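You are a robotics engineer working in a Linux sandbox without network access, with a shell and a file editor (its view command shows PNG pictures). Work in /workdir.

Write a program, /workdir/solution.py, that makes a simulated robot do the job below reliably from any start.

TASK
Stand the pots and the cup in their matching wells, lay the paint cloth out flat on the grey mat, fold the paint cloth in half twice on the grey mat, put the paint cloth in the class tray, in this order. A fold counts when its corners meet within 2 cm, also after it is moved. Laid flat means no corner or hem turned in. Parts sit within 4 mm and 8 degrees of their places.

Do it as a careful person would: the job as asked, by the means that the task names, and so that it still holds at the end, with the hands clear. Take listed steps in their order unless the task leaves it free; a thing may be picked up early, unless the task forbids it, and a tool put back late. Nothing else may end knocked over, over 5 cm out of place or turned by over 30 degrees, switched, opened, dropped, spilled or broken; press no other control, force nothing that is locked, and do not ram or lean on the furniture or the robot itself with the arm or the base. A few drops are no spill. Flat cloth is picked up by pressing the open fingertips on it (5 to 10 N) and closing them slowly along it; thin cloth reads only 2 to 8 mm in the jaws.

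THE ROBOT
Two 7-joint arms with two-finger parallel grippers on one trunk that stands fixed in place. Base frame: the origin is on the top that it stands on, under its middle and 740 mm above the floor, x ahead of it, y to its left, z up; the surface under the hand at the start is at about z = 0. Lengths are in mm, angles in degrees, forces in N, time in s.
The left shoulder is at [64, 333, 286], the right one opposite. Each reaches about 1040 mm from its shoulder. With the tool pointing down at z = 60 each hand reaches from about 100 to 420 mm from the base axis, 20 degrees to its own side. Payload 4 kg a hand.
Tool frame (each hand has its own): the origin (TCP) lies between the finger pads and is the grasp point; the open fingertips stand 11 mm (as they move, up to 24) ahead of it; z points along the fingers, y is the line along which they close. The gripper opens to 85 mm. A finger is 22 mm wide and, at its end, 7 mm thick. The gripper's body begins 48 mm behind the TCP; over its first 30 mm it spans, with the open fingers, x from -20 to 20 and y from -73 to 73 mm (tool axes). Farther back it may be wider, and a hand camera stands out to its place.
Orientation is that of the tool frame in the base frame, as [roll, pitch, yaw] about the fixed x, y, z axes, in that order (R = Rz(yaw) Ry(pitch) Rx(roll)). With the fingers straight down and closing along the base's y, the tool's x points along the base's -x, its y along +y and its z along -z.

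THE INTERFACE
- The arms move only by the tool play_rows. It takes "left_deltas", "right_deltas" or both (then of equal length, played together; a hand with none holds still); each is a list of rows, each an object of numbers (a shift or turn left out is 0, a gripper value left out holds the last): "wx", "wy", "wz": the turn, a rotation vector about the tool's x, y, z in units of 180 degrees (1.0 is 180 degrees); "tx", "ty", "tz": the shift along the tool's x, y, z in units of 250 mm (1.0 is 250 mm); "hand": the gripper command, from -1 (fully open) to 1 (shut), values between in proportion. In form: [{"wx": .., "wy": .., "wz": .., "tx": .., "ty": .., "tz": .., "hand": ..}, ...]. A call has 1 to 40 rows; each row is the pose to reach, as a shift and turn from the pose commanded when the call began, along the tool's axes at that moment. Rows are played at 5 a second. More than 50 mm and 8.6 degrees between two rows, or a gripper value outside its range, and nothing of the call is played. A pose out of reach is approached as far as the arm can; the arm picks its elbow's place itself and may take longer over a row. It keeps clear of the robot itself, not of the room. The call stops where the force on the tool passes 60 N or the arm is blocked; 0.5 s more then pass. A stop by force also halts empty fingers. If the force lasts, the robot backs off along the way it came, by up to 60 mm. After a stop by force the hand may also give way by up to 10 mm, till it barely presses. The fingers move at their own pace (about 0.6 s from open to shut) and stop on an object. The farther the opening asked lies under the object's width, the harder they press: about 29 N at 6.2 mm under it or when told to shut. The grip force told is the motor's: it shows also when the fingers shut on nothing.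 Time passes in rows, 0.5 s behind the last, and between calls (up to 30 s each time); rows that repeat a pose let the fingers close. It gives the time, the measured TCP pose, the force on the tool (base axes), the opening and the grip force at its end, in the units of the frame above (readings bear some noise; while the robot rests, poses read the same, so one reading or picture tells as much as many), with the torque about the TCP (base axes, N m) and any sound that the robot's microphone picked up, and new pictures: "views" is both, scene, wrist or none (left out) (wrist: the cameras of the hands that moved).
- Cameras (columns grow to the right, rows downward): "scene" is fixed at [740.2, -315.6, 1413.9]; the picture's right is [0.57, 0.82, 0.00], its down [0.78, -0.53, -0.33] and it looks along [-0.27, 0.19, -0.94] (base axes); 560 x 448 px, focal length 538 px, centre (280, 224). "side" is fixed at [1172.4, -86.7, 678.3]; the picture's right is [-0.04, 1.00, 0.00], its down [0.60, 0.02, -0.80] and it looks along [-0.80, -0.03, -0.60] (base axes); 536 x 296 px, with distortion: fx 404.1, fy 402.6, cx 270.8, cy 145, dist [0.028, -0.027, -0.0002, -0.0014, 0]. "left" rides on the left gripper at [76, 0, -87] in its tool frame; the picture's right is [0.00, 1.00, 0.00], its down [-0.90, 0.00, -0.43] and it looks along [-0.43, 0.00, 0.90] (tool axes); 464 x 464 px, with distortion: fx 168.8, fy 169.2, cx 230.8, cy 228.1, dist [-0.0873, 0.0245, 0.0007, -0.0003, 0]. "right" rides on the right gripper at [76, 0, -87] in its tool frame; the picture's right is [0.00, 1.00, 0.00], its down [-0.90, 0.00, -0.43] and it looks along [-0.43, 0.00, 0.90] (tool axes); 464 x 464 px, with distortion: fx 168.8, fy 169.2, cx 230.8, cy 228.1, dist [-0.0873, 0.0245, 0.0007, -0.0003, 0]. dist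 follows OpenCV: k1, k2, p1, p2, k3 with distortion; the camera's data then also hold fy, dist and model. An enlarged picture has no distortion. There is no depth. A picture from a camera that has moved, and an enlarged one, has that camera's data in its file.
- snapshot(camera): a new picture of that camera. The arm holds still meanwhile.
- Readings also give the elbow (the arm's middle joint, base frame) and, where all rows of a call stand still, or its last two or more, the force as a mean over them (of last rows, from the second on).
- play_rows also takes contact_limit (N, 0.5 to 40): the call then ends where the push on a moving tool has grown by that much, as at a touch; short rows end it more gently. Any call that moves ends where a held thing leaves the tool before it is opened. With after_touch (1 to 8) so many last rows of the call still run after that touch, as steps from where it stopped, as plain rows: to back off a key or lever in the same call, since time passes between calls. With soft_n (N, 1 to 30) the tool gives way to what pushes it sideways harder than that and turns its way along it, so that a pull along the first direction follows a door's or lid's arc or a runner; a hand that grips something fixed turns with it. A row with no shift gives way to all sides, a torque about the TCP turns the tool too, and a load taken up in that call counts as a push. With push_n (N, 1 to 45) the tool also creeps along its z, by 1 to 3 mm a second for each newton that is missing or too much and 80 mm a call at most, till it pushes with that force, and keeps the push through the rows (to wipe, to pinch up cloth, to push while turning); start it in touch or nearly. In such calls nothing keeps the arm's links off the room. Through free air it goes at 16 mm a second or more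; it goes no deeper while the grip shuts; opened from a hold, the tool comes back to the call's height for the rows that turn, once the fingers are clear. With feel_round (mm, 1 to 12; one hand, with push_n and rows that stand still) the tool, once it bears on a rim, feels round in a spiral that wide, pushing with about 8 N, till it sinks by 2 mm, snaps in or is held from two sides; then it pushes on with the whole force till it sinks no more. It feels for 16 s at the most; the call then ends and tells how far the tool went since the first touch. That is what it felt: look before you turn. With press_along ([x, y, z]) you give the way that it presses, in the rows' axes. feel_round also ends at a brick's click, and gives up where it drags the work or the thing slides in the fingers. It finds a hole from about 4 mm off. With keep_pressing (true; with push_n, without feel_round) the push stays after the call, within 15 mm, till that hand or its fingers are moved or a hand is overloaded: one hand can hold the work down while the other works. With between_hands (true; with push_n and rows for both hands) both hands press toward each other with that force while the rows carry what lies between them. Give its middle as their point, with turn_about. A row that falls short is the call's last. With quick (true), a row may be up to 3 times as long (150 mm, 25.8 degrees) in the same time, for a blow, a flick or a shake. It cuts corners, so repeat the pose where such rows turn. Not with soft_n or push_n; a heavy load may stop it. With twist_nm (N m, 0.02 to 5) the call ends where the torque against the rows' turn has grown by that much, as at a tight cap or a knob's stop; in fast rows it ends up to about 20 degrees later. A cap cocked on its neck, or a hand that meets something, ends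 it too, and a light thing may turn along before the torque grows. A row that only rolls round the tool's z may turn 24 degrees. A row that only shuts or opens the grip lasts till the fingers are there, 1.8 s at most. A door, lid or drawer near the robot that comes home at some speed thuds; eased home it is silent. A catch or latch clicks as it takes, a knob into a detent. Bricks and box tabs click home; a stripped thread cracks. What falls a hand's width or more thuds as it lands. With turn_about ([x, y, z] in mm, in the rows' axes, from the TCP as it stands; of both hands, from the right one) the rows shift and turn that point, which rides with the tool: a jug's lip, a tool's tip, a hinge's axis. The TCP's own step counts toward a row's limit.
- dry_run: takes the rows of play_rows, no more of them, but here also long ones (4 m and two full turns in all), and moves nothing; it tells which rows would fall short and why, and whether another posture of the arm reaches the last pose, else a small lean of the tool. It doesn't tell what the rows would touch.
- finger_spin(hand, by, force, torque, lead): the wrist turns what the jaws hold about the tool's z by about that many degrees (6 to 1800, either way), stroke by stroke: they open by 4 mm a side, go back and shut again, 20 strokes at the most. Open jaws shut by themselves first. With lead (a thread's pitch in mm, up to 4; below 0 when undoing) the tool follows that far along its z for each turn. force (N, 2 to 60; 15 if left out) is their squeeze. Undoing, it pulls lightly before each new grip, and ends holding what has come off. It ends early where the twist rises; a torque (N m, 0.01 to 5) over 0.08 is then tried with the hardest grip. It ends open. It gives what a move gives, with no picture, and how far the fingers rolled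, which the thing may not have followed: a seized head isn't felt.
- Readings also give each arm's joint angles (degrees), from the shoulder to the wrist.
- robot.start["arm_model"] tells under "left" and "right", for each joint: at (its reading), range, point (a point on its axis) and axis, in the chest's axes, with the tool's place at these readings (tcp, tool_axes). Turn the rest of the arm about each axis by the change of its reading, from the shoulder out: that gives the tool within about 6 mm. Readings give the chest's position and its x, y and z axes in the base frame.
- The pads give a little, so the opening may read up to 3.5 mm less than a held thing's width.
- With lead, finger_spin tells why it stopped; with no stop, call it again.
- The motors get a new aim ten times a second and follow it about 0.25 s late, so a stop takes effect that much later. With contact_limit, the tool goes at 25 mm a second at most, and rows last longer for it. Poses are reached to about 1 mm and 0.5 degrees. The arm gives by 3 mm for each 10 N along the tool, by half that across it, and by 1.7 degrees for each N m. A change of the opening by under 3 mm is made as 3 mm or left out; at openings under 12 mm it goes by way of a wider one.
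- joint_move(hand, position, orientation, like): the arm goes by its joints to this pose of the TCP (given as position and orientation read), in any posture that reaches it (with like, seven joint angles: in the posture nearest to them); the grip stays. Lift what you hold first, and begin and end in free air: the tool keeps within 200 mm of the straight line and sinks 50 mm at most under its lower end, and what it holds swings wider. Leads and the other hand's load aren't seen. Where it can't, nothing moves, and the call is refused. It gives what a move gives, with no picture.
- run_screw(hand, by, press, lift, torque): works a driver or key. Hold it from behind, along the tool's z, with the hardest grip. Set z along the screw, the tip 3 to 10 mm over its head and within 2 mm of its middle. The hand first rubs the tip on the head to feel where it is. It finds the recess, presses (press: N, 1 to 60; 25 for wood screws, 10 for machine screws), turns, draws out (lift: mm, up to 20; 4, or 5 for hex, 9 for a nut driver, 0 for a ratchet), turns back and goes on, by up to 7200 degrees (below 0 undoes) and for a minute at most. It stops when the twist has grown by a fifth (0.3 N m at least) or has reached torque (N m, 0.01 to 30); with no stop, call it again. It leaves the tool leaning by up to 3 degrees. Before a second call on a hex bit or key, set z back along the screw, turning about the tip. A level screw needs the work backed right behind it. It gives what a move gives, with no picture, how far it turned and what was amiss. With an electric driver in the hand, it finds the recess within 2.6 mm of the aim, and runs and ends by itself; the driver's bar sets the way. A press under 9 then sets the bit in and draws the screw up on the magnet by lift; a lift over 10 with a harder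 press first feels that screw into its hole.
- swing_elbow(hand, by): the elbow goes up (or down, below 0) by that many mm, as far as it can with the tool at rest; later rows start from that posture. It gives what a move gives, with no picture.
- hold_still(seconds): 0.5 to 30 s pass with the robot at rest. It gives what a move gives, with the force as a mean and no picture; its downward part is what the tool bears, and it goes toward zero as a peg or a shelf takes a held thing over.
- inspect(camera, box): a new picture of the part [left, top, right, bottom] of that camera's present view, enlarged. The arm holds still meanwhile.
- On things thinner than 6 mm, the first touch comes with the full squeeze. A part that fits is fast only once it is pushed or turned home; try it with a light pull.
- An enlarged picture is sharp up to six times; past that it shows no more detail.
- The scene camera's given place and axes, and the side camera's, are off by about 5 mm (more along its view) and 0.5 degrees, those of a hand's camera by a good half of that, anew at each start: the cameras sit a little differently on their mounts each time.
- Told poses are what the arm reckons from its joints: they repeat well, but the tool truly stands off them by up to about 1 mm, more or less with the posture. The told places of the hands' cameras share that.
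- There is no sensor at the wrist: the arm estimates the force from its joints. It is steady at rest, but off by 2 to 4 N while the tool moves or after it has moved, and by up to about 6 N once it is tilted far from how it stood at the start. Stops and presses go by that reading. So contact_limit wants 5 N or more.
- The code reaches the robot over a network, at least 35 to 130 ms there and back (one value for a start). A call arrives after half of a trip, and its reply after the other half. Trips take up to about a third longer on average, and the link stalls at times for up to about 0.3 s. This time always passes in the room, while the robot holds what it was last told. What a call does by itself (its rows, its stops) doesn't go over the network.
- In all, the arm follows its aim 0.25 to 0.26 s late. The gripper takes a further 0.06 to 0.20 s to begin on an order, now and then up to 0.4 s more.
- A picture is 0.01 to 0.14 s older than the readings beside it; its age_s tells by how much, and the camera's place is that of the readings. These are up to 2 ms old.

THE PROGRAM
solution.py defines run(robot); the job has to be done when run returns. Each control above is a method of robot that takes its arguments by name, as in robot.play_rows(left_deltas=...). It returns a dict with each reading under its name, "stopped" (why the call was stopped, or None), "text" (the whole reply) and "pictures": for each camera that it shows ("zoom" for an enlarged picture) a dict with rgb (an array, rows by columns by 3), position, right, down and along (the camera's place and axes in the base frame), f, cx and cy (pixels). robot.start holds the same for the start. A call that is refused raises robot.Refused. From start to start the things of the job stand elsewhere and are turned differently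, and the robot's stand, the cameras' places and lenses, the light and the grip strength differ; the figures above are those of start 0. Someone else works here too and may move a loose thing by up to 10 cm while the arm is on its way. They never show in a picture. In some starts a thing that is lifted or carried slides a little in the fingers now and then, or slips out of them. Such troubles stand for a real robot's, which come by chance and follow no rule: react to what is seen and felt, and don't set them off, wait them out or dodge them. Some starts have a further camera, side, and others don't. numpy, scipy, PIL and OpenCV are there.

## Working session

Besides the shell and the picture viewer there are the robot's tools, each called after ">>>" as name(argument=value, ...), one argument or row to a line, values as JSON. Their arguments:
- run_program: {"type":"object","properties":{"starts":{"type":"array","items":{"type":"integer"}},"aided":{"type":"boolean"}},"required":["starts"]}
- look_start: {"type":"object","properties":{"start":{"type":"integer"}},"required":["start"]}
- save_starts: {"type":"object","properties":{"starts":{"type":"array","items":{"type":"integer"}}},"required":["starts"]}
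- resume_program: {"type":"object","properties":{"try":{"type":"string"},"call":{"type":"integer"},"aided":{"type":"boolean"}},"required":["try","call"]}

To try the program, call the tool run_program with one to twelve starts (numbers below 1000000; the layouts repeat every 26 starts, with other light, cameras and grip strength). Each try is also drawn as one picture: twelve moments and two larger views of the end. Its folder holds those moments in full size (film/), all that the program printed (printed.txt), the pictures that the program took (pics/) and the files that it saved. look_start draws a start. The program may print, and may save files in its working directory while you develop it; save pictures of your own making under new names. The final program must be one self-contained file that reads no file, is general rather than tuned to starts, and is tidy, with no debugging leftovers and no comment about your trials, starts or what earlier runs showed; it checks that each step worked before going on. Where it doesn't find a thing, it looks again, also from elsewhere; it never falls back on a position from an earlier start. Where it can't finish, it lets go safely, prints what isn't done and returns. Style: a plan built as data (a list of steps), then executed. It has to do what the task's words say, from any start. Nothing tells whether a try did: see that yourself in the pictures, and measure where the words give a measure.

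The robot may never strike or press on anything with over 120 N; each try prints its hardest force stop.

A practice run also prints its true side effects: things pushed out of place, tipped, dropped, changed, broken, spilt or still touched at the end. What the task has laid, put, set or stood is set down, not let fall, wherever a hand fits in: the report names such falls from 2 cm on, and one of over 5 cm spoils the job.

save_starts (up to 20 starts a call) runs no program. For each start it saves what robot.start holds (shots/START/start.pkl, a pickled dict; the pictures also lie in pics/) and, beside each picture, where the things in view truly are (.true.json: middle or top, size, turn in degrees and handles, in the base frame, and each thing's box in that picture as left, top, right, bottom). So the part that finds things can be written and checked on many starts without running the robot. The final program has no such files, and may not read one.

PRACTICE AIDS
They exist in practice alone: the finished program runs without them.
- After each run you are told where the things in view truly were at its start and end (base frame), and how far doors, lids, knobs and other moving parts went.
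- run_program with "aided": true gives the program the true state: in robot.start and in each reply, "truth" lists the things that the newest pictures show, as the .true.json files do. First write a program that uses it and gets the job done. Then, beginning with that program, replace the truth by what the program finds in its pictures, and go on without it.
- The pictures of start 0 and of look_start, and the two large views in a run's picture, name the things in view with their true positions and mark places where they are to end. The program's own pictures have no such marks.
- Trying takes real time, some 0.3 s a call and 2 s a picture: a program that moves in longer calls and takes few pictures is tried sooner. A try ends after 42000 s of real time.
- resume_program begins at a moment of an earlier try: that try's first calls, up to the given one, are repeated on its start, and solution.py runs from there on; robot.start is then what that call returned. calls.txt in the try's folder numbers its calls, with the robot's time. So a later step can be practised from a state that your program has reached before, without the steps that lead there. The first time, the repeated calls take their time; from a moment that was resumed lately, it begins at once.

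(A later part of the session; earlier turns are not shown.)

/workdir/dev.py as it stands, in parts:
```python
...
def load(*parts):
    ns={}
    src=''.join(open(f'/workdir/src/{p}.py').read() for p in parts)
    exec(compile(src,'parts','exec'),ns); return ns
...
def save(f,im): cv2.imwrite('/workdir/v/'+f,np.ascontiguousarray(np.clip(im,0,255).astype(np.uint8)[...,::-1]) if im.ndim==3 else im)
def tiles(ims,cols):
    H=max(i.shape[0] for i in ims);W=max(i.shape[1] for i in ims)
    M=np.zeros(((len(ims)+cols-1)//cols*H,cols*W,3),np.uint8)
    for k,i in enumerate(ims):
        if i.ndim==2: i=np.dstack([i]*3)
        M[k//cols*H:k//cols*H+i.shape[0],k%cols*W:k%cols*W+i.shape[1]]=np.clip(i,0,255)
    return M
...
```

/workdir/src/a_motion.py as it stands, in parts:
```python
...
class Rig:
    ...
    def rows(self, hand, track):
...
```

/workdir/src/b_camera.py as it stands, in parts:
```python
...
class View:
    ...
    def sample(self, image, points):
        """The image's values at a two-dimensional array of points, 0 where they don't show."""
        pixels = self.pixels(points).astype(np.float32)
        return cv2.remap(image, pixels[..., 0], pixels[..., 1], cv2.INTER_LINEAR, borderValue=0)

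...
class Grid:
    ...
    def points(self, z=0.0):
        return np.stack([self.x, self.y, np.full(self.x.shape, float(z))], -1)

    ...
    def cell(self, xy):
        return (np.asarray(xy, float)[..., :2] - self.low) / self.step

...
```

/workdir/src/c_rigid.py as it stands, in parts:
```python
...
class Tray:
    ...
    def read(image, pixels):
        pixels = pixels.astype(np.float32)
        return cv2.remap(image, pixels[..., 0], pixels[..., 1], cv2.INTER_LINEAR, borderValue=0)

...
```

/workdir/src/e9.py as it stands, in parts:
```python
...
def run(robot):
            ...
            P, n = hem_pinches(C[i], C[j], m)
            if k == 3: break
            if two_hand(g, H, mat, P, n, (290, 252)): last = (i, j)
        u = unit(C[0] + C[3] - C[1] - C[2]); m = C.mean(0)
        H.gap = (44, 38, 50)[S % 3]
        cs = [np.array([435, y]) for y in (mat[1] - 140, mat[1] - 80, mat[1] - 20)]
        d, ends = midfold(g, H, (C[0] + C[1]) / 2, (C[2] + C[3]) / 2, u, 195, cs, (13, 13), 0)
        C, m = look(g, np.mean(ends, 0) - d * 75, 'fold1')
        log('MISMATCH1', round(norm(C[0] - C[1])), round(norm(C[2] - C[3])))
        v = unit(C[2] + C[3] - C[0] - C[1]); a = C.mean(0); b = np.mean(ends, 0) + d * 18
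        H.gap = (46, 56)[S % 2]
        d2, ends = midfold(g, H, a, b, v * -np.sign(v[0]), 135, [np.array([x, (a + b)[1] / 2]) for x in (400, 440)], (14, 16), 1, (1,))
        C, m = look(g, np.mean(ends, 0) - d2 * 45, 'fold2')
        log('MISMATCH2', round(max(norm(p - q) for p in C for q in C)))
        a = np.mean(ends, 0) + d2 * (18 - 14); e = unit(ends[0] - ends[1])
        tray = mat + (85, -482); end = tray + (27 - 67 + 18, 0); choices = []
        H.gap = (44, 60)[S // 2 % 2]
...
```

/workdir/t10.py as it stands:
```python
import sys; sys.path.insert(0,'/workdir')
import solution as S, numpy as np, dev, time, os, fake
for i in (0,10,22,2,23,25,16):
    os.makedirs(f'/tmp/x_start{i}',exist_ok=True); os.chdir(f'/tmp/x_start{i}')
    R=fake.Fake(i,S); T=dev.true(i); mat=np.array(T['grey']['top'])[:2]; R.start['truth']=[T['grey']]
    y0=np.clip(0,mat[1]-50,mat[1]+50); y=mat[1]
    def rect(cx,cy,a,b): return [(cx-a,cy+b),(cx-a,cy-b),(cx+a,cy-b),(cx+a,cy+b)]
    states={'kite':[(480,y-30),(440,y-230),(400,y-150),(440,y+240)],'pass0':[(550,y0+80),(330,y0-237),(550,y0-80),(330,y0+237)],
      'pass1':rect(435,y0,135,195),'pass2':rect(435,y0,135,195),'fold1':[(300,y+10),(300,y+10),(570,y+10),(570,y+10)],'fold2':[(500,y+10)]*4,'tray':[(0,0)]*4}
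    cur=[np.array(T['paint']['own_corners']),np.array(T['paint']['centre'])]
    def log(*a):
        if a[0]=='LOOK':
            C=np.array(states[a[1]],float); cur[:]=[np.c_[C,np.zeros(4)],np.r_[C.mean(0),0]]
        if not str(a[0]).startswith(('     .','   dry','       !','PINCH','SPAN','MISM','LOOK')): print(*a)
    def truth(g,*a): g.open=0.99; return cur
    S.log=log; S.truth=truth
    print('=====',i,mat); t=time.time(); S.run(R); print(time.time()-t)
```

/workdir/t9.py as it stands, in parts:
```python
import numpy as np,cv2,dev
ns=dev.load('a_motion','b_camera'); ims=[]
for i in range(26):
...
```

>>> run_program(
  starts=[0,3,9,12,10,13,22,25,2,5,8,23],
  aided=true,
)

```text
start 0: the program ran to its end; ended at 250 s after 89 calls; force stops 0; side effects: none; picture: runs/014_start0/film.png
truly, at the start (base frame, mm): white class paint pot middle [245.0, -245.0, 22.0], turned -40.0 degrees; yellow class paint pot middle [120.0, -74.0, 22.0], turned -73.0 degrees; red class paint pot middle [442.0, -197.0, 22.0], turned -99.0 degrees; blue class paint pot middle [374.0, -181.0, 22.0], turned -54.0 degrees; black class paint pot middle [283.0, -163.0, 22.0], turned -77.0 degrees; green rinsing cup middle [539.0, -170.0, 30.0], turned -109.0 degrees; paint cloth middle [259.0, -411.0, 21.0], its own corners [[284.0, -421.0, 1.0], [195.0, -478.0, 1.0], [350.0, -474.0, 1.0], [284.0, -260.0, 2.0]], 28% lying open; grey mat top [410.0, 120.0, 0.0], turned -90.0 degrees; class tray top [522.0, -362.0, 6.0], turned -90.0 degrees; class tray middle [495.0, -362.0, 10.0], turned -90.0 degrees
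truly, at the end (base frame, mm): white class paint pot middle [245.0, -245.0, 22.0], turned -40.0 degrees; yellow class paint pot middle [120.0, -74.0, 22.0], turned -73.0 degrees; red class paint pot middle [442.0, -197.0, 22.0], turned -99.0 degrees; blue class paint pot middle [374.0, -181.0, 22.0], turned -54.0 degrees; black class paint pot middle [283.0, -163.0, 22.0], turned -77.0 degrees; green rinsing cup middle [536.0, -194.0, 30.0], turned -117.0 degrees; paint cloth middle [566.0, -314.0, 19.0], its own corners [[584.0, -180.0, 1.0], [591.0, -418.0, 7.0], [528.0, -478.0, 13.0], [645.0, -162.0, 17.0]], 31% lying open; grey mat top [410.0, 120.0, 0.0], turned -90.0 degrees; class tray top [522.0, -362.0, 6.0], turned -90.0 degrees; teal t-shirt middle [274.0, 513.0, 31.0], its own corners (two of the hem, then the upper outer ends) [[197.0, 506.0, 1.0], [269.0, 516.0, 1.0], [325.0, 412.0, 1.0], [220.0, 588.0, 1.0]], the middle of its top edge [359.0, 489.0, 5.0], 20% lying open; folded teal t-shirt middle [531.0, 505.0, 31.0], turned -89.0 degrees; folded teal t-shirt middle [530.0, 497.0, 10.0], turned -91.0 degrees; class tray middle [495.0, -362.0, 10.0], turned -90.0 degrees

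start 3: the program ran to its end; ended at 230 s after 87 calls; force stops 0; side effects: none; picture: runs/014_start3/film.png
truly, at the start (base frame, mm): white class paint pot middle [342.0, -130.0, 22.0], turned -105.0 degrees; yellow class paint pot middle [73.0, -154.0, 22.0], turned -101.0 degrees; red class paint pot middle [458.0, -115.0, 22.0], turned -161.0 degrees; blue class paint pot middle [124.0, -137.0, 22.0], turned 76.0 degrees; black class paint pot middle [286.0, -152.0, 22.0], turned -176.0 degrees; green rinsing cup middle [217.0, -177.0, 30.0], turned 157.0 degrees; paint cloth middle [261.0, -328.0, 20.0], its own corners [[278.0, -332.0, 2.0], [193.0, -413.0, 1.0], [354.0, -360.0, 1.0], [282.0, -171.0, 1.0]], 29% lying open; grey mat top [410.0, 170.0, 0.0], turned -90.0 degrees; class tray top [522.0, -312.0, 6.0], turned -90.0 degrees; class tray middle [495.0, -312.0, 10.0], turned -90.0 degrees
truly, at the end (base frame, mm): white class paint pot middle [342.0, -130.0, 22.0], turned -105.0 degrees; yellow class paint pot middle [73.0, -154.0, 22.0], turned -101.0 degrees; red class paint pot middle [428.0, -140.0, 15.0], turned 157.0 degrees; blue class paint pot middle [124.0, -137.0, 22.0], turned 76.0 degrees; black class paint pot middle [286.0, -152.0, 22.0], turned -177.0 degrees; green rinsing cup middle [217.0, -177.0, 30.0], turned 157.0 degrees; paint cloth middle [548.0, -322.0, 18.0], its own corners [[646.0, -320.0, 12.0], [593.0, -342.0, 20.0], [593.0, -367.0, 31.0], [668.0, -351.0, 16.0]], 28% lying open; grey mat top [410.0, 170.0, 0.0], turned -90.0 degrees; class tray top [522.0, -312.0, 6.0], turned -90.0 degrees; teal t-shirt middle [275.0, 563.0, 31.0], its own corners (two of the hem, then the upper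 outer ends) [[197.0, 556.0, 1.0], [269.0, 566.0, 1.0], [325.0, 462.0, 1.0], [221.0, 638.0, 1.0]], the middle of its top edge [359.0, 539.0, 5.0], 20% lying open; folded teal t-shirt middle [531.0, 555.0, 31.0], turned -89.0 degrees; folded teal t-shirt middle [530.0, 547.0, 10.0], turned -91.0 degrees; class tray middle [495.0, -312.0, 10.0], turned -90.0 degrees

start 9: the program ran to its end; ended at 243 s after 89 calls; force stops 0; side effects: none; picture: runs/014_start9/film.png
truly, at the start (base frame, mm): white class paint pot middle [310.0, -127.0, 22.0], turned -57.0 degrees; yellow class paint pot middle [156.0, -267.0, 22.0], turned -111.0 degrees; red class paint pot middle [145.0, 9.0, 22.0], turned -158.0 degrees; blue class paint pot middle [82.0, -86.0, 22.0], turned -102.0 degrees; black class paint pot middle [247.0, -118.0, 22.0], turned -139.0 degrees; green rinsing cup middle [426.0, -130.0, 30.0], turned -177.0 degrees; paint cloth middle [253.0, -362.0, 23.0], its own corners [[279.0, -360.0, 1.0], [191.0, -430.0, 1.0], [328.0, -426.0, 13.0], [289.0, -217.0, 1.0]], 27% lying open; grey mat top [410.0, 170.0, 0.0], turned -90.0 degrees; class tray top [522.0, -312.0, 6.0], turned -90.0 degrees; class tray middle [495.0, -312.0, 10.0], turned -90.0 degrees
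truly, at the end (base frame, mm): white class paint pot middle [310.0, -127.0, 22.0], turned -57.0 degrees; yellow class paint pot middle [156.0, -267.0, 22.0], turned -111.0 degrees; red class paint pot middle [145.0, 9.0, 22.0], turned -158.0 degrees; blue class paint pot middle [82.0, -86.0, 22.0], turned -102.0 degrees; black class paint pot middle [247.0, -118.0, 22.0], turned -139.0 degrees; green rinsing cup middle [426.0, -130.0, 30.0], turned -177.0 degrees; paint cloth middle [547.0, -259.0, 20.0], its own corners [[525.0, -96.0, 1.0], [558.0, -336.0, 7.0], [547.0, -365.0, 13.0], [632.0, -225.0, 13.0]], 36% lying open; grey mat top [410.0, 170.0, 0.0], turned -90.0 degrees; class tray top [522.0, -312.0, 6.0], turned -90.0 degrees; teal t-shirt middle [274.0, 563.0, 31.0], its own corners (two of the hem, then the upper outer ends) [[197.0, 556.0, 1.0], [269.0, 566.0, 1.0], [325.0, 462.0, 1.0], [220.0, 638.0, 1.0]], the middle of its top edge [359.0, 539.0, 5.0], 20% lying open; folded teal t-shirt middle [531.0, 555.0, 31.0], turned -89.0 degrees; folded teal t-shirt middle [530.0, 547.0, 10.0], turned -91.0 degrees; class tray middle [495.0, -312.0, 10.0], turned -90.0 degrees

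start 12: the program ran to its end; ended at 235 s after 87 calls; force stops 0; side effects: none; picture: runs/014_start12/film.png
truly, at the start (base frame, mm): white class paint pot middle [406.0, -148.0, 22.0], turned -89.0 degrees; yellow class paint pot middle [183.0, -264.0, 22.0], turned -12.0 degrees; red class paint pot middle [466.0, -110.0, 22.0], turned -59.0 degrees; blue class paint pot middle [95.0, -57.0, 22.0], turned -180.0 degrees; black class paint pot middle [175.0, -114.0, 22.0], turned 29.0 degrees; green rinsing cup middle [630.0, -115.0, 30.0], turned 100.0 degrees; paint cloth middle [250.0, -387.0, 23.0], its own corners [[271.0, -391.0, 1.0], [174.0, -449.0, 1.0], [324.0, -468.0, 1.0], [300.0, -241.0, 1.0]], 27% lying open; grey mat top [410.0, 170.0, 0.0], turned -90.0 degrees; class tray top [522.0, -312.0, 6.0], turned -90.0 degrees; class tray middle [495.0, -312.0, 10.0], turned -90.0 degrees
truly, at the end (base frame, mm): white class paint pot middle [406.0, -148.0, 22.0], turned -89.0 degrees; yellow class paint pot middle [183.0, -264.0, 22.0], turned -12.0 degrees; red class paint pot middle [466.0, -110.0, 22.0], turned -59.0 degrees; blue class paint pot middle [95.0, -57.0, 22.0], turned -180.0 degrees; black class paint pot middle [175.0, -114.0, 22.0], turned 29.0 degrees; green rinsing cup middle [630.0, -115.0, 30.0], turned 100.0 degrees; paint cloth middle [588.0, -283.0, 22.0], its own corners [[637.0, -186.0, 1.0], [595.0, -399.0, 22.0], [580.0, -396.0, 30.0], [629.0, -194.0, 9.0]], 25% lying open; grey mat top [410.0, 170.0, 0.0], turned -90.0 degrees; class tray top [522.0, -312.0, 6.0], turned -90.0 degrees; teal t-shirt middle [275.0, 563.0, 31.0], its own corners (two of the hem, then the upper outer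 ends) [[197.0, 556.0, 1.0], [269.0, 566.0, 1.0], [325.0, 462.0, 1.0], [221.0, 638.0, 1.0]], the middle of its top edge [359.0, 539.0, 5.0], 20% lying open; folded teal t-shirt middle [531.0, 555.0, 31.0], turned -89.0 degrees; folded teal t-shirt middle [530.0, 547.0, 10.0], turned -91.0 degrees; class tray middle [495.0, -312.0, 10.0], turned -90.0 degrees

start 10: the program ran to its end; ended at 226 s after 86 calls; force stops 0; side effects: none; picture: runs/014_start10/film.png
truly, at the start (base frame, mm): white class paint pot middle [305.0, -75.0, 22.0], turned -164.0 degrees; yellow class paint pot middle [88.0, -228.0, 22.0], turned 54.0 degrees; red class paint pot middle [368.0, -106.0, 22.0], turned -90.0 degrees; blue class paint pot middle [160.0, -71.0, 22.0], turned -90.0 degrees; black class paint pot middle [67.0, -90.0, 22.0], turned 82.0 degrees; green rinsing cup middle [496.0, -70.0, 30.0], turned -102.0 degrees; paint cloth middle [210.0, -327.0, 22.0], its own corners [[234.0, -326.0, 1.0], [135.0, -421.0, 1.0], [302.0, -382.0, 1.0], [250.0, -173.0, 2.0]], 30% lying open; grey mat top [360.0, 220.0, 0.0], turned -90.0 degrees; class tray top [472.0, -262.0, 6.0], turned -90.0 degrees; class tray middle [445.0, -262.0, 10.0], turned -90.0 degrees
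truly, at the end (base frame, mm): white class paint pot middle [305.0, -75.0, 22.0], turned -164.0 degrees; yellow class paint pot middle [88.0, -228.0, 22.0], turned 54.0 degrees; red class paint pot middle [368.0, -106.0, 22.0], turned -90.0 degrees; blue class paint pot middle [160.0, -71.0, 22.0], turned -90.0 degrees; black class paint pot middle [67.0, -90.0, 22.0], turned 82.0 degrees; green rinsing cup middle [568.0, 470.0, -718.0], turned -31.0 degrees; paint cloth middle [493.0, -266.0, 21.0], its own corners [[579.0, -316.0, 20.0], [527.0, -288.0, 14.0], [570.0, -323.0, 24.0], [570.0, -317.0, 22.0]], 22% lying open; grey mat top [360.0, 220.0, 0.0], turned -90.0 degrees; class tray top [472.0, -262.0, 6.0], turned -90.0 degrees; folded teal t-shirt middle [481.0, 605.0, 31.0], turned -89.0 degrees; folded teal t-shirt middle [480.0, 597.0, 10.0], turned -91.0 degrees; teal t-shirt middle [224.0, 613.0, 31.0], its own corners (two of the hem, then the upper outer ends) [[147.0, 606.0, 1.0], [219.0, 616.0, 1.0], [275.0, 512.0, 1.0], [170.0, 688.0, 1.0]], the middle of its top edge [309.0, 589.0, 5.0], 20% lying open; class tray middle [445.0, -262.0, 10.0], turned -90.0 degrees

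start 13: the program ran to its end; ended at 239 s after 87 calls; force stops 0; side effects: none; picture: runs/014_start13/film.png
truly, at the start (base frame, mm): white class paint pot middle [305.0, -159.0, 22.0], turned -113.0 degrees; yellow class paint pot middle [204.0, -222.0, 22.0], turned -140.0 degrees; red class paint pot middle [371.0, -145.0, 22.0], turned -104.0 degrees; blue class paint pot middle [84.0, 64.0, 22.0], turned -81.0 degrees; black class paint pot middle [90.0, -58.0, 22.0], turned -130.0 degrees; green rinsing cup middle [543.0, -123.0, 30.0], turned 70.0 degrees; paint cloth middle [273.0, -345.0, 19.0], its own corners [[287.0, -344.0, 1.0], [193.0, -434.0, 4.0], [363.0, -382.0, 1.0], [282.0, -192.0, 1.0]], 28% lying open; grey mat top [410.0, 170.0, 0.0], turned -90.0 degrees; class tray top [522.0, -312.0, 6.0], turned -90.0 degrees; class tray middle [495.0, -312.0, 10.0], turned -90.0 degrees
truly, at the end (base frame, mm): white class paint pot middle [305.0, -159.0, 22.0], turned -113.0 degrees; yellow class paint pot middle [204.0, -222.0, 22.0], turned -140.0 degrees; red class paint pot middle [371.0, -145.0, 22.0], turned -104.0 degrees; blue class paint pot middle [84.0, 64.0, 22.0], turned -81.0 degrees; black class paint pot middle [90.0, -58.0, 22.0], turned -130.0 degrees; green rinsing cup middle [546.0, -160.0, 30.0], turned 51.0 degrees; paint cloth middle [597.0, -306.0, 29.0], its own corners [[492.0, -316.0, 7.0], [633.0, -265.0, 16.0], [665.0, -261.0, 27.0], [674.0, -239.0, 1.0]], 18% lying open; grey mat top [410.0, 170.0, 0.0], turned -90.0 degrees; class tray top [522.0, -312.0, 6.0], turned -90.0 degrees; teal t-shirt middle [274.0, 563.0, 31.0], its own corners (two of the hem, then the upper outer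 ends) [[197.0, 556.0, 1.0], [269.0, 566.0, 1.0], [325.0, 462.0, 1.0], [220.0, 638.0, 1.0]], the middle of its top edge [359.0, 539.0, 5.0], 20% lying open; folded teal t-shirt middle [531.0, 555.0, 31.0], turned -89.0 degrees; folded teal t-shirt middle [530.0, 547.0, 10.0], turned -91.0 degrees; class tray middle [495.0, -312.0, 10.0], turned -90.0 degrees

start 22: the program ran to its end; ended at 224 s after 87 calls; force stops 0; side effects: none; picture: runs/014_start22/film.png
truly, at the start (base frame, mm): white class paint pot middle [277.0, -277.0, 22.0], turned -157.0 degrees; yellow class paint pot middle [139.0, -286.0, 22.0], turned 29.0 degrees; red class paint pot middle [361.0, -266.0, 22.0], turned -36.0 degrees; blue class paint pot middle [-9.0, -161.0, 22.0], turned -63.0 degrees; black class paint pot middle [589.0, -275.0, 22.0], turned -3.0 degrees; green rinsing cup middle [479.0, -290.0, 30.0], turned -130.0 degrees; paint cloth middle [208.0, -515.0, 21.0], its own corners [[230.0, -519.0, 1.0], [141.0, -590.0, 1.0], [275.0, -579.0, 1.0], [237.0, -365.0, 1.0]], 28% lying open; grey mat top [360.0, 20.0, 0.0], turned -90.0 degrees; class tray top [472.0, -462.0, 6.0], turned -90.0 degrees; class tray middle [445.0, -462.0, 10.0], turned -90.0 degrees
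truly, at the end (base frame, mm): white class paint pot middle [277.0, -277.0, 22.0], turned -157.0 degrees; yellow class paint pot middle [139.0, -286.0, 22.0], turned 29.0 degrees; red class paint pot middle [362.0, -267.0, 22.0], turned -34.0 degrees; blue class paint pot middle [-9.0, -161.0, 22.0], turned -63.0 degrees; black class paint pot middle [618.0, -317.0, 15.0], turned 39.0 degrees; green rinsing cup middle [479.0, -290.0, 30.0], turned -130.0 degrees; paint cloth middle [530.0, -452.0, 23.0], its own corners [[558.0, -426.0, 42.0], [653.0, -392.0, 10.0], [657.0, -441.0, 2.0], [484.0, -347.0, 7.0]], 25% lying open; grey mat top [360.0, 20.0, 0.0], turned -90.0 degrees; class tray top [472.0, -462.0, 6.0], turned -90.0 degrees; folded teal t-shirt middle [481.0, 405.0, 31.0], turned -89.0 degrees; folded teal t-shirt middle [480.0, 397.0, 10.0], turned -91.0 degrees; class tray middle [445.0, -462.0, 10.0], turned -90.0 degrees; teal t-shirt middle [224.0, 413.0, 31.0], its own corners (two of the hem, then the upper outer ends) [[147.0, 406.0, 1.0], [219.0, 416.0, 1.0], [275.0, 312.0, 1.0], [170.0, 488.0, 1.0]], the middle of its top edge [309.0, 389.0, 5.0], 20% lying open

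start 25: the program ran to its end; ended at 231 s after 85 calls; force stops 0; side effects: none; picture: runs/014_start25/film.png
truly, at the start (base frame, mm): white class paint pot middle [21.0, -197.0, 22.0], turned 125.0 degrees; yellow class paint pot middle [68.0, -52.0, 22.0], turned 20.0 degrees; red class paint pot middle [557.0, -180.0, 22.0], turned 42.0 degrees; blue class paint pot middle [106.0, -170.0, 22.0], turned 109.0 degrees; black class paint pot middle [307.0, -207.0, 22.0], turned -84.0 degrees; green rinsing cup middle [382.0, -164.0, 30.0], turned 55.0 degrees; paint cloth middle [182.0, -384.0, 24.0], its own corners [[195.0, -380.0, 1.0], [97.0, -451.0, 3.0], [266.0, -420.0, 1.0], [229.0, -237.0, 1.0]], 26% lying open; grey mat top [360.0, 120.0, 0.0], turned -90.0 degrees; class tray top [472.0, -362.0, 6.0], turned -90.0 degrees; class tray middle [445.0, -362.0, 10.0], turned -90.0 degrees
truly, at the end (base frame, mm): white class paint pot middle [21.0, -197.0, 22.0], turned 125.0 degrees; yellow class paint pot middle [68.0, -52.0, 22.0], turned 20.0 degrees; red class paint pot middle [557.0, -181.0, 22.0], turned 43.0 degrees; blue class paint pot middle [106.0, -170.0, 22.0], turned 109.0 degrees; black class paint pot middle [307.0, -207.0, 22.0], turned -84.0 degrees; green rinsing cup middle [380.0, -169.0, 30.0], turned 57.0 degrees; paint cloth middle [462.0, 13.0, 15.0], its own corners [[494.0, 133.0, 1.0], [521.0, 45.0, 29.0], [551.0, 14.0, 24.0], [493.0, 53.0, 10.0]], 25% lying open; grey mat top [360.0, 120.0, 0.0], turned -90.0 degrees; class tray top [472.0, -362.0, 6.0], turned -90.0 degrees; folded teal t-shirt middle [481.0, 505.0, 31.0], turned -89.0 degrees; folded teal t-shirt middle [480.0, 497.0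, 10.0], turned -91.0 degrees; teal t-shirt middle [225.0, 513.0, 31.0], its own corners (two of the hem, then the upper outer ends) [[147.0, 506.0, 1.0], [219.0, 516.0, 1.0], [275.0, 412.0, 1.0], [171.0, 588.0, 1.0]], the middle of its top edge [309.0, 489.0, 5.0], 20% lying open; class tray middle [445.0, -362.0, 10.0], turned -90.0 degrees

start 2: the program ran to its end; ended at 59 s after 24 calls; force stops 0; side effects: none; picture: runs/014_start2/film.png
truly, at the start (base frame, mm): white class paint pot middle [363.0, -70.0, 22.0], turned -87.0 degrees; yellow class paint pot middle [197.0, -161.0, 22.0], turned -43.0 degrees; red class paint pot middle [608.0, -68.0, 22.0], turned -25.0 degrees; blue class paint pot middle [234.0, -65.0, 22.0], turned -83.0 degrees; black class paint pot middle [296.0, -84.0, 22.0], turned -132.0 degrees; green rinsing cup middle [521.0, -66.0, 30.0], turned -178.0 degrees; paint cloth middle [229.0, -322.0, 22.0], its own corners [[240.0, -328.0, 1.0], [128.0, -376.0, 2.0], [305.0, -412.0, 1.0], [307.0, -189.0, 1.0]], 29% lying open; grey mat top [410.0, 220.0, 0.0], turned -90.0 degrees; class tray top [522.0, -262.0, 6.0], turned -90.0 degrees; class tray middle [495.0, -262.0, 10.0], turned -90.0 degrees
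truly, at the end (base frame, mm): white class paint pot middle [363.0, -70.0, 22.0], turned -87.0 degrees; yellow class paint pot middle [197.0, -161.0, 22.0], turned -43.0 degrees; red class paint pot middle [608.0, -68.0, 22.0], turned -25.0 degrees; blue class paint pot middle [234.0, -65.0, 22.0], turned -83.0 degrees; black class paint pot middle [296.0, -84.0, 22.0], turned -132.0 degrees; green rinsing cup middle [515.0, -83.0, 30.0], turned -178.0 degrees; paint cloth middle [478.0, 488.0, 31.0], its own corners [[426.0, 334.0, 1.0], [535.0, 440.0, 1.0], [585.0, 612.0, 42.0], [554.0, 471.0, 15.0]], 32% lying open; grey mat top [410.0, 220.0, 0.0], turned -90.0 degrees; class tray top [522.0, -262.0, 6.0], turned -90.0 degrees; teal t-shirt middle [275.0, 613.0, 31.0], its own corners (two of the hem, then the upper outer ends) [[197.0, 606.0, 1.0], [269.0, 616.0, 1.0], [325.0, 512.0, 1.0], [221.0, 688.0, 1.0]], the middle of its top edge [359.0, 589.0, 5.0], 20% lying open; folded teal t-shirt middle [531.0, 605.0, 31.0], turned -89.0 degrees; folded teal t-shirt middle [530.0, 597.0, 10.0], turned -91.0 degrees

start 5: the program ran to its end; ended at 223 s after 87 calls; force stops 0; side effects: none; picture: runs/014_start5/film.png
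truly, at the start (base frame, mm): white class paint pot middle [204.0, -192.0, 22.0], turned 88.0 degrees; yellow class paint pot middle [373.0, -123.0, 22.0], turned 57.0 degrees; red class paint pot middle [487.0, -133.0, 22.0], turned -114.0 degrees; blue class paint pot middle [69.0, -111.0, 22.0], turned 149.0 degrees; black class paint pot middle [287.0, -138.0, 22.0], turned -106.0 degrees; green rinsing cup middle [651.0, -127.0, 30.0], turned -101.0 degrees; paint cloth middle [243.0, -375.0, 22.0], its own corners [[257.0, -385.0, 1.0], [166.0, -437.0, 1.0], [328.0, -409.0, 1.0], [273.0, -213.0, 2.0]], 29% lying open; grey mat top [410.0, 170.0, 0.0], turned -90.0 degrees; class tray top [522.0, -312.0, 6.0], turned -90.0 degrees; class tray middle [495.0, -312.0, 10.0], turned -90.0 degrees
truly, at the end (base frame, mm): white class paint pot middle [204.0, -192.0, 22.0], turned 88.0 degrees; yellow class paint pot middle [373.0, -123.0, 22.0], turned 57.0 degrees; red class paint pot middle [487.0, -133.0, 22.0], turned -114.0 degrees; blue class paint pot middle [69.0, -111.0, 22.0], turned 149.0 degrees; black class paint pot middle [287.0, -138.0, 22.0], turned -106.0 degrees; green rinsing cup middle [651.0, -127.0, 30.0], turned -101.0 degrees; paint cloth middle [543.0, -318.0, 23.0], its own corners [[641.0, -324.0, 42.0], [546.0, -348.0, 7.0], [593.0, -408.0, 8.0], [627.0, -347.0, 9.0]], 22% lying open; grey mat top [410.0, 170.0, 0.0], turned -90.0 degrees; class tray top [522.0, -312.0, 6.0], turned -90.0 degrees; teal t-shirt middle [275.0, 563.0, 31.0], its own corners (two of the hem, then the upper outer ends) [[197.0, 556.0, 1.0], [269.0, 566.0, 1.0], [325.0, 462.0, 1.0], [221.0, 638.0, 1.0]], the middle of its top edge [359.0, 539.0,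 5.0], 20% lying open; folded teal t-shirt middle [531.0, 555.0, 31.0], turned -89.0 degrees; folded teal t-shirt middle [530.0, 547.0, 10.0], turned -91.0 degrees; class tray middle [495.0, -312.0, 10.0], turned -90.0 degrees

start 8: the program ran to its end; ended at 208 s after 77 calls; force stops 0; side effects: none; picture: runs/014_start8/film.png
truly, at the start (base frame, mm): white class paint pot middle [358.0, -126.0, 22.0], turned -65.0 degrees; yellow class paint pot middle [181.0, -221.0, 22.0], turned -147.0 degrees; red class paint pot middle [432.0, -144.0, 22.0], turned -127.0 degrees; blue class paint pot middle [281.0, -115.0, 22.0], turned 45.0 degrees; black class paint pot middle [583.0, -137.0, 22.0], turned 12.0 degrees; green rinsing cup middle [520.0, -132.0, 30.0], turned -80.0 degrees; paint cloth middle [249.0, -365.0, 23.0], its own corners [[258.0, -368.0, 1.0], [164.0, -434.0, 4.0], [336.0, -397.0, 1.0], [287.0, -205.0, 1.0]], 27% lying open; grey mat top [410.0, 170.0, 0.0], turned -90.0 degrees; class tray top [522.0, -312.0, 6.0], turned -90.0 degrees; class tray middle [495.0, -312.0, 10.0], turned -90.0 degrees
truly, at the end (base frame, mm): white class paint pot middle [358.0, -126.0, 22.0], turned -65.0 degrees; yellow class paint pot middle [181.0, -221.0, 22.0], turned -147.0 degrees; red class paint pot middle [432.0, -144.0, 22.0], turned -127.0 degrees; blue class paint pot middle [281.0, -115.0, 22.0], turned 45.0 degrees; black class paint pot middle [613.0, -150.0, 15.0], turned 72.0 degrees; green rinsing cup middle [577.0, -190.0, 21.0], turned -3.0 degrees; paint cloth middle [551.0, -243.0, 24.0], its own corners [[636.0, -90.0, 2.0], [608.0, -347.0, 27.0], [590.0, -372.0, 13.0], [612.0, -144.0, 1.0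]], 31% lying open; grey mat top [410.0, 170.0, 0.0], turned -90.0 degrees; class tray top [520.0, -340.0, 6.0], turned -93.0 degrees; teal t-shirt middle [275.0, 563.0, 31.0], its own corners (two of the hem, then the upper outer ends) [[197.0, 556.0, 1.0], [269.0, 566.0, 1.0], [325.0, 462.0, 1.0], [221.0, 638.0, 1.0]], the middle of its top edge [359.0, 539.0, 5.0], 20% lying open; folded teal t-shirt middle [531.0, 555.0, 31.0], turned -89.0 degrees; folded teal t-shirt middle [530.0, 547.0, 10.0], turned -91.0 degrees; class tray middle [493.0, -339.0, 10.0], turned -93.0 degrees

start 23: the program ran to its end; ended at 233 s after 87 calls; force stops 0; side effects: none; picture: runs/014_start23/film.png
truly, at the start (base frame, mm): white class paint pot middle [380.0, -257.0, 22.0], turned 97.0 degrees; yellow class paint pot middle [177.0, -342.0, 22.0], turned -142.0 degrees; red class paint pot middle [468.0, -256.0, 22.0], turned -100.0 degrees; blue class paint pot middle [56.0, -142.0, 22.0], turned 165.0 degrees; black class paint pot middle [236.0, -287.0, 22.0], turned 20.0 degrees; green rinsing cup middle [609.0, -220.0, 30.0], turned 96.0 degrees; paint cloth middle [268.0, -467.0, 24.0], its own corners [[279.0, -467.0, 1.0], [181.0, -535.0, 4.0], [360.0, -507.0, 1.0], [314.0, -317.0, 1.0]], 27% lying open; grey mat top [410.0, 70.0, 0.0], turned -90.0 degrees; class tray top [522.0, -412.0, 6.0], turned -90.0 degrees; class tray middle [495.0, -412.0, 10.0], turned -90.0 degrees
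truly, at the end (base frame, mm): white class paint pot middle [380.0, -257.0, 22.0], turned 97.0 degrees; yellow class paint pot middle [177.0, -342.0, 22.0], turned -142.0 degrees; red class paint pot middle [468.0, -256.0, 22.0], turned -100.0 degrees; blue class paint pot middle [56.0, -142.0, 22.0], turned 165.0 degrees; black class paint pot middle [236.0, -287.0, 22.0], turned 20.0 degrees; green rinsing cup middle [609.0, -220.0, 30.0], turned 96.0 degrees; paint cloth middle [546.0, -415.0, 19.0], its own corners [[602.0, -297.0, 18.0], [639.0, -364.0, 34.0], [629.0, -398.0, 29.0], [600.0, -344.0, 16.0]], 26% lying open; grey mat top [410.0, 70.0, 0.0], turned -90.0 degrees; class tray top [522.0, -412.0, 6.0], turned -90.0 degrees; teal t-shirt middle [274.0, 463.0, 31.0], its own corners (two of the hem, then the upper outer ends) [[197.0, 456.0, 1.0], [269.0, 466.0, 1.0], [325.0, 362.0, 1.0], [220.0, 538.0, 1.0]], the middle of its top edge [359.0, 439.0, 5.0], 20% lying open; folded teal t-shirt middle [531.0, 455.0, 31.0], turned -89.0 degrees; folded teal t-shirt middle [530.0, 447.0, 10.0], turned -91.0 degrees; class tray middle [495.0, -412.0, 10.0], turned -90.0 degrees
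```

```bash
cd /workdir; for d in runs/014_start*; do echo "$d: $(grep -E 'PINCH|MISM|MISSED|SPAN|LOOK|Error|Trouble' -A1 $d/log.txt | grep -E 'PINCH|MISM|MISSED|SPAN|LOOK|Error|Trouble|lies_open' | sed -E "s/.*lies_open': ([0-9.]*).*/=\1/; s/PINCH ([0-9]*)(.0)? /P\1/; s/'(left|right)': //g; s/LOOK ([a-z0-9]*).*/|\1/; s/SPAN ([0-9]*).*/S\1/; s/MISMATCH/MM/" | tr '\n' ' ')"; done
```

```text
runs/014_start0: P44{4.8} |kite =0.34 P44{3.3, 3.5} S143 |pass0 =0.42 P44{3.3, 2.9} S304 |pass1 =1.0 P44{3.3, 2.9} S306 |pass2 =1.0 P44{3.3, 2.9} S303 |pass3 =0.99 P44{3.3, 2.9} |fold1 =0.52 MM1 18 28 P46{2.9, 4.0} |fold2 =0.32 MM2 117 P44{3.3} |tray =0.31 MM3 337 
runs/014_start10: P44{1.5} |kite =0.6 P44{4.1, 3.2} S403 |pass0 =0.66 P44{2.7, 2.4} S302 |pass1 =0.97 P44{2.7, 3.2} S304 |pass2 =1.0 P44{2.4, 2.7} S286 |pass3 =0.92 P38{2.4, 2.7} |fold1 =0.54 MM1 52 28 P46{4.1, 4.4} |fold2 =0.27 MM2 84 P60{3.6} |tray =0.22 MM3 59 
runs/014_start12: P44{2.4} |kite =0.43 P44{4.4, 2.7} S188 |pass0 =0.53 P44{3.1, 2.7} S288 |pass1 =0.95 P44{2.4, 2.4} S271 |pass2 =0.97 P44{4.4, 3.7} S294 |pass3 =0.98 P44{3.1, 2.0} |fold1 =0.5 MM1 9 26 P46{6.1, 4.1} |fold2 =0.28 MM2 46 P44{3.7} |tray =0.25 MM3 218 
runs/014_start13: P44{2.7} |kite =0.48 P44{1.9, 2.4} S308 |pass0 =0.6 P44{2.7, 4.9} S303 |pass1 =0.57 P44{3.2, 1.9} S322 |pass2 =0.36 P44{2.4, 4.9} S307 |pass3 =0.61 P38{1.9, 1.9} |fold1 =0.32 MM1 70 63 P56{4.1, 0.0} |fold2 =0.24 MM2 151 P44{3.5} |tray =0.18 MM3 198 
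runs/014_start2: P44{6.0} |kite =0.43 P44{2.0, 2.4} S289 |pass0 =0.32 TypeError: cannot unpack non-iterable NoneType object 
runs/014_start22: P44{2.9} |kite =0.64 P44{4.1, 3.5} S415 |pass0 =0.64 P44{4.1, 4.1} S303 |pass1 =0.92 P44{2.0, 2.9} S219 |pass2 =0.85 P44{0.0, 3.5} MISSED |pass3 =0.8 P38{2.0, 2.3} |fold1 =0.54 MM1 49 28 P46{2.9, 3.5} |fold2 =0.31 MM2 156 P60{7.5} |tray =0.25 MM3 197 
runs/014_start23: P44{2.0} |kite =0.55 P44{3.3, 2.9} S405 |pass0 =0.39 P44{3.5, 2.0} S283 |pass1 =0.69 P44{4.4, 3.3} S284 |pass2 =0.91 P44{2.4, 4.8} S305 |pass3 =0.93 P50{2.4, 2.9} |fold1 =0.51 MM1 50 36 P56{4.0, 3.3} |fold2 =0.29 MM2 69 P60{8.4} |tray =0.26 MM3 105 
runs/014_start25: P44{2.7} |kite =0.45 P44{3.1, 4.7} S342 |pass0 =0.57 P44{3.1, 2.7} S286 |pass1 =0.86 P44{5.5, 2.7} S173 |pass2 =0.67 P44{2.3, 2.3} S135 |pass3 =0.61 P38{0.0, 2.3} |fold1 =0.3 MM1 224 130 P56{4.7, 0.0} |fold2 =0.24 MM2 120 P44{0.0} |tray =0.25 MM3 132 
runs/014_start3: P44{1.5} |kite =0.48 P44{3.0, 2.3} S354 |pass0 =0.64 P44{3.4, 2.3} S303 |pass1 =0.97 P44{1.9, 2.3} S269 |pass2 =0.9 P44{1.9, 3.4} S224 |pass3 =0.81 P44{1.9, 1.9} |fold1 =0.49 MM1 45 13 P56{3.0, 1.9} |fold2 =0.27 MM2 69 P60{7.2} |tray =0.28 MM3 77 
runs/014_start5: P44{2.4} |kite =0.62 P44{2.4, 3.2} S404 |pass0 =0.68 P44{2.4, 2.4} S303 |pass1 =0.99 P44{2.4, 2.4} S287 |pass2 =0.88 P44{3.6, 3.2} S287 |pass3 =0.93 P50{2.0, 2.0} |fold1 =0.52 MM1 48 89 P56{3.2, 9.2} |fold2 =0.31 MM2 143 P44{4.4} |tray =0.22 MM3 98 
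runs/014_start8: P44{3.5} |kite =0.41 P44{3.5, 3.5} S411 |pass0 =0.6 P44{4.5, 3.2} S289 |pass1 =0.85 P44{2.4, 3.2} S301 |pass2 =0.99 P50{3.2, 2.4} |fold1 =0.51 MM1 3 0 P46{6.7, 4.5} |fold2 =0.26 MM2 17 P44{9.1} |tray =0.31 MM3 286 
runs/014_start9: P44{5.1} |kite =0.28 P44{4.8, 1.7} S243 |pass0 =0.62 P44{2.4, 2.7} S236 |pass1 =0.85 P44{2.4, 2.4} S252 |pass2 =0.89 P44{2.7, 2.7} S237 |pass3 =0.84 P44{2.0, 2.0} |fold1 =0.43 MM1 64 53 P56{4.4, 3.7} |fold2 =0.33 MM2 151 P44{4.8} |tray =0.36 MM3 270 
```

```bash
cd /workdir
cat > sum.sh <<'EOF'
#!/bin/sh
for d in runs/$1_start*; do echo "${d#*start}: $(grep -E 'PINCH|MISM|MISSED|SPAN|LOOK|Error|Trouble' -A1 $d/log.txt | grep -E 'PINCH|MISM|MISSED|SPAN|LOOK|Error|Trouble|lies_open' | sed -E "s/.*lies_open': ([0-9.]*).*/=\1/; s/PINCH ([0-9]*)(.0)? /P\1/; s/'(left|right)': //g; s/LOOK ([a-z0-9]*).*/|\1/; s/SPAN ([0-9]*).*/S\1/; s/MISMATCH/MM/" | tr '\n' ' ')"; done
EOF
chmod +x sum.sh
cat > looks.py <<'EOF'
import sys,glob,os,re,json,numpy as np,cv2,dev
ns=dev.load('a_motion','b_camera')
run=sys.argv[1]; rows=[]; step=float(os.environ.get('STEP',2.3)); sel=os.environ.get('SEL')
for d in sorted(glob.glob(f'runs/{run}_start*'),key=lambda d:int(d.split('start')[1])):
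    if len(sys.argv)>2 and d.split('start')[1] not in sys.argv[2:]: continue
    ims=[]; L=open(d+'/log.txt').read(); looks=re.findall(r"LOOK (\w+).*\n.*?'centre': (\[.*?\]).*own_corners': (\[\[.*?\]\]).*?'lies_open': ([\d.]+)",L)
    for f,(tag,c,C,o) in zip(sorted(glob.glob(d+'/pics/*_zoom.png')),looks):
        if sel and not re.match(sel,tag): continue
        P=dev.pic(f); v=ns['View'](P); c=np.array(eval(c))[:2]; R=float(os.environ.get('R',270)); G=ns['Grid'](c-R,c+R,step)
        im=v.sample(v.rgb,G.points(2)).astype(np.uint8)[::-1,::-1].copy()
        for k,p in enumerate(eval(C)):
            q=(np.array(im.shape[:2])-1-G.cell(p)); cv2.circle(im,(int(q[1]),int(q[0])),3,[(0,255,0),(0,255,255),(0,0,255),(255,0,255)][k],1)
        cv2.putText(im,f"{d.split('start')[1]} {tag} {o}",(3,14),0,0.45,(255,255,0),1); ims.append(im)
    rows.append(ims)
n=max(map(len,rows)); z=np.zeros_like(rows[0][0])
if os.environ.get('COLS'): dev.save('a.png',dev.tiles([i for r in rows for i in r],int(os.environ['COLS'])))
else: dev.save('a.png',dev.tiles([i for r in rows for i in r+[z]*(n-len(r))],n))
EOF
python3 looks.py 014 0 3 5 8 9 10
```

```text
(no output)
```

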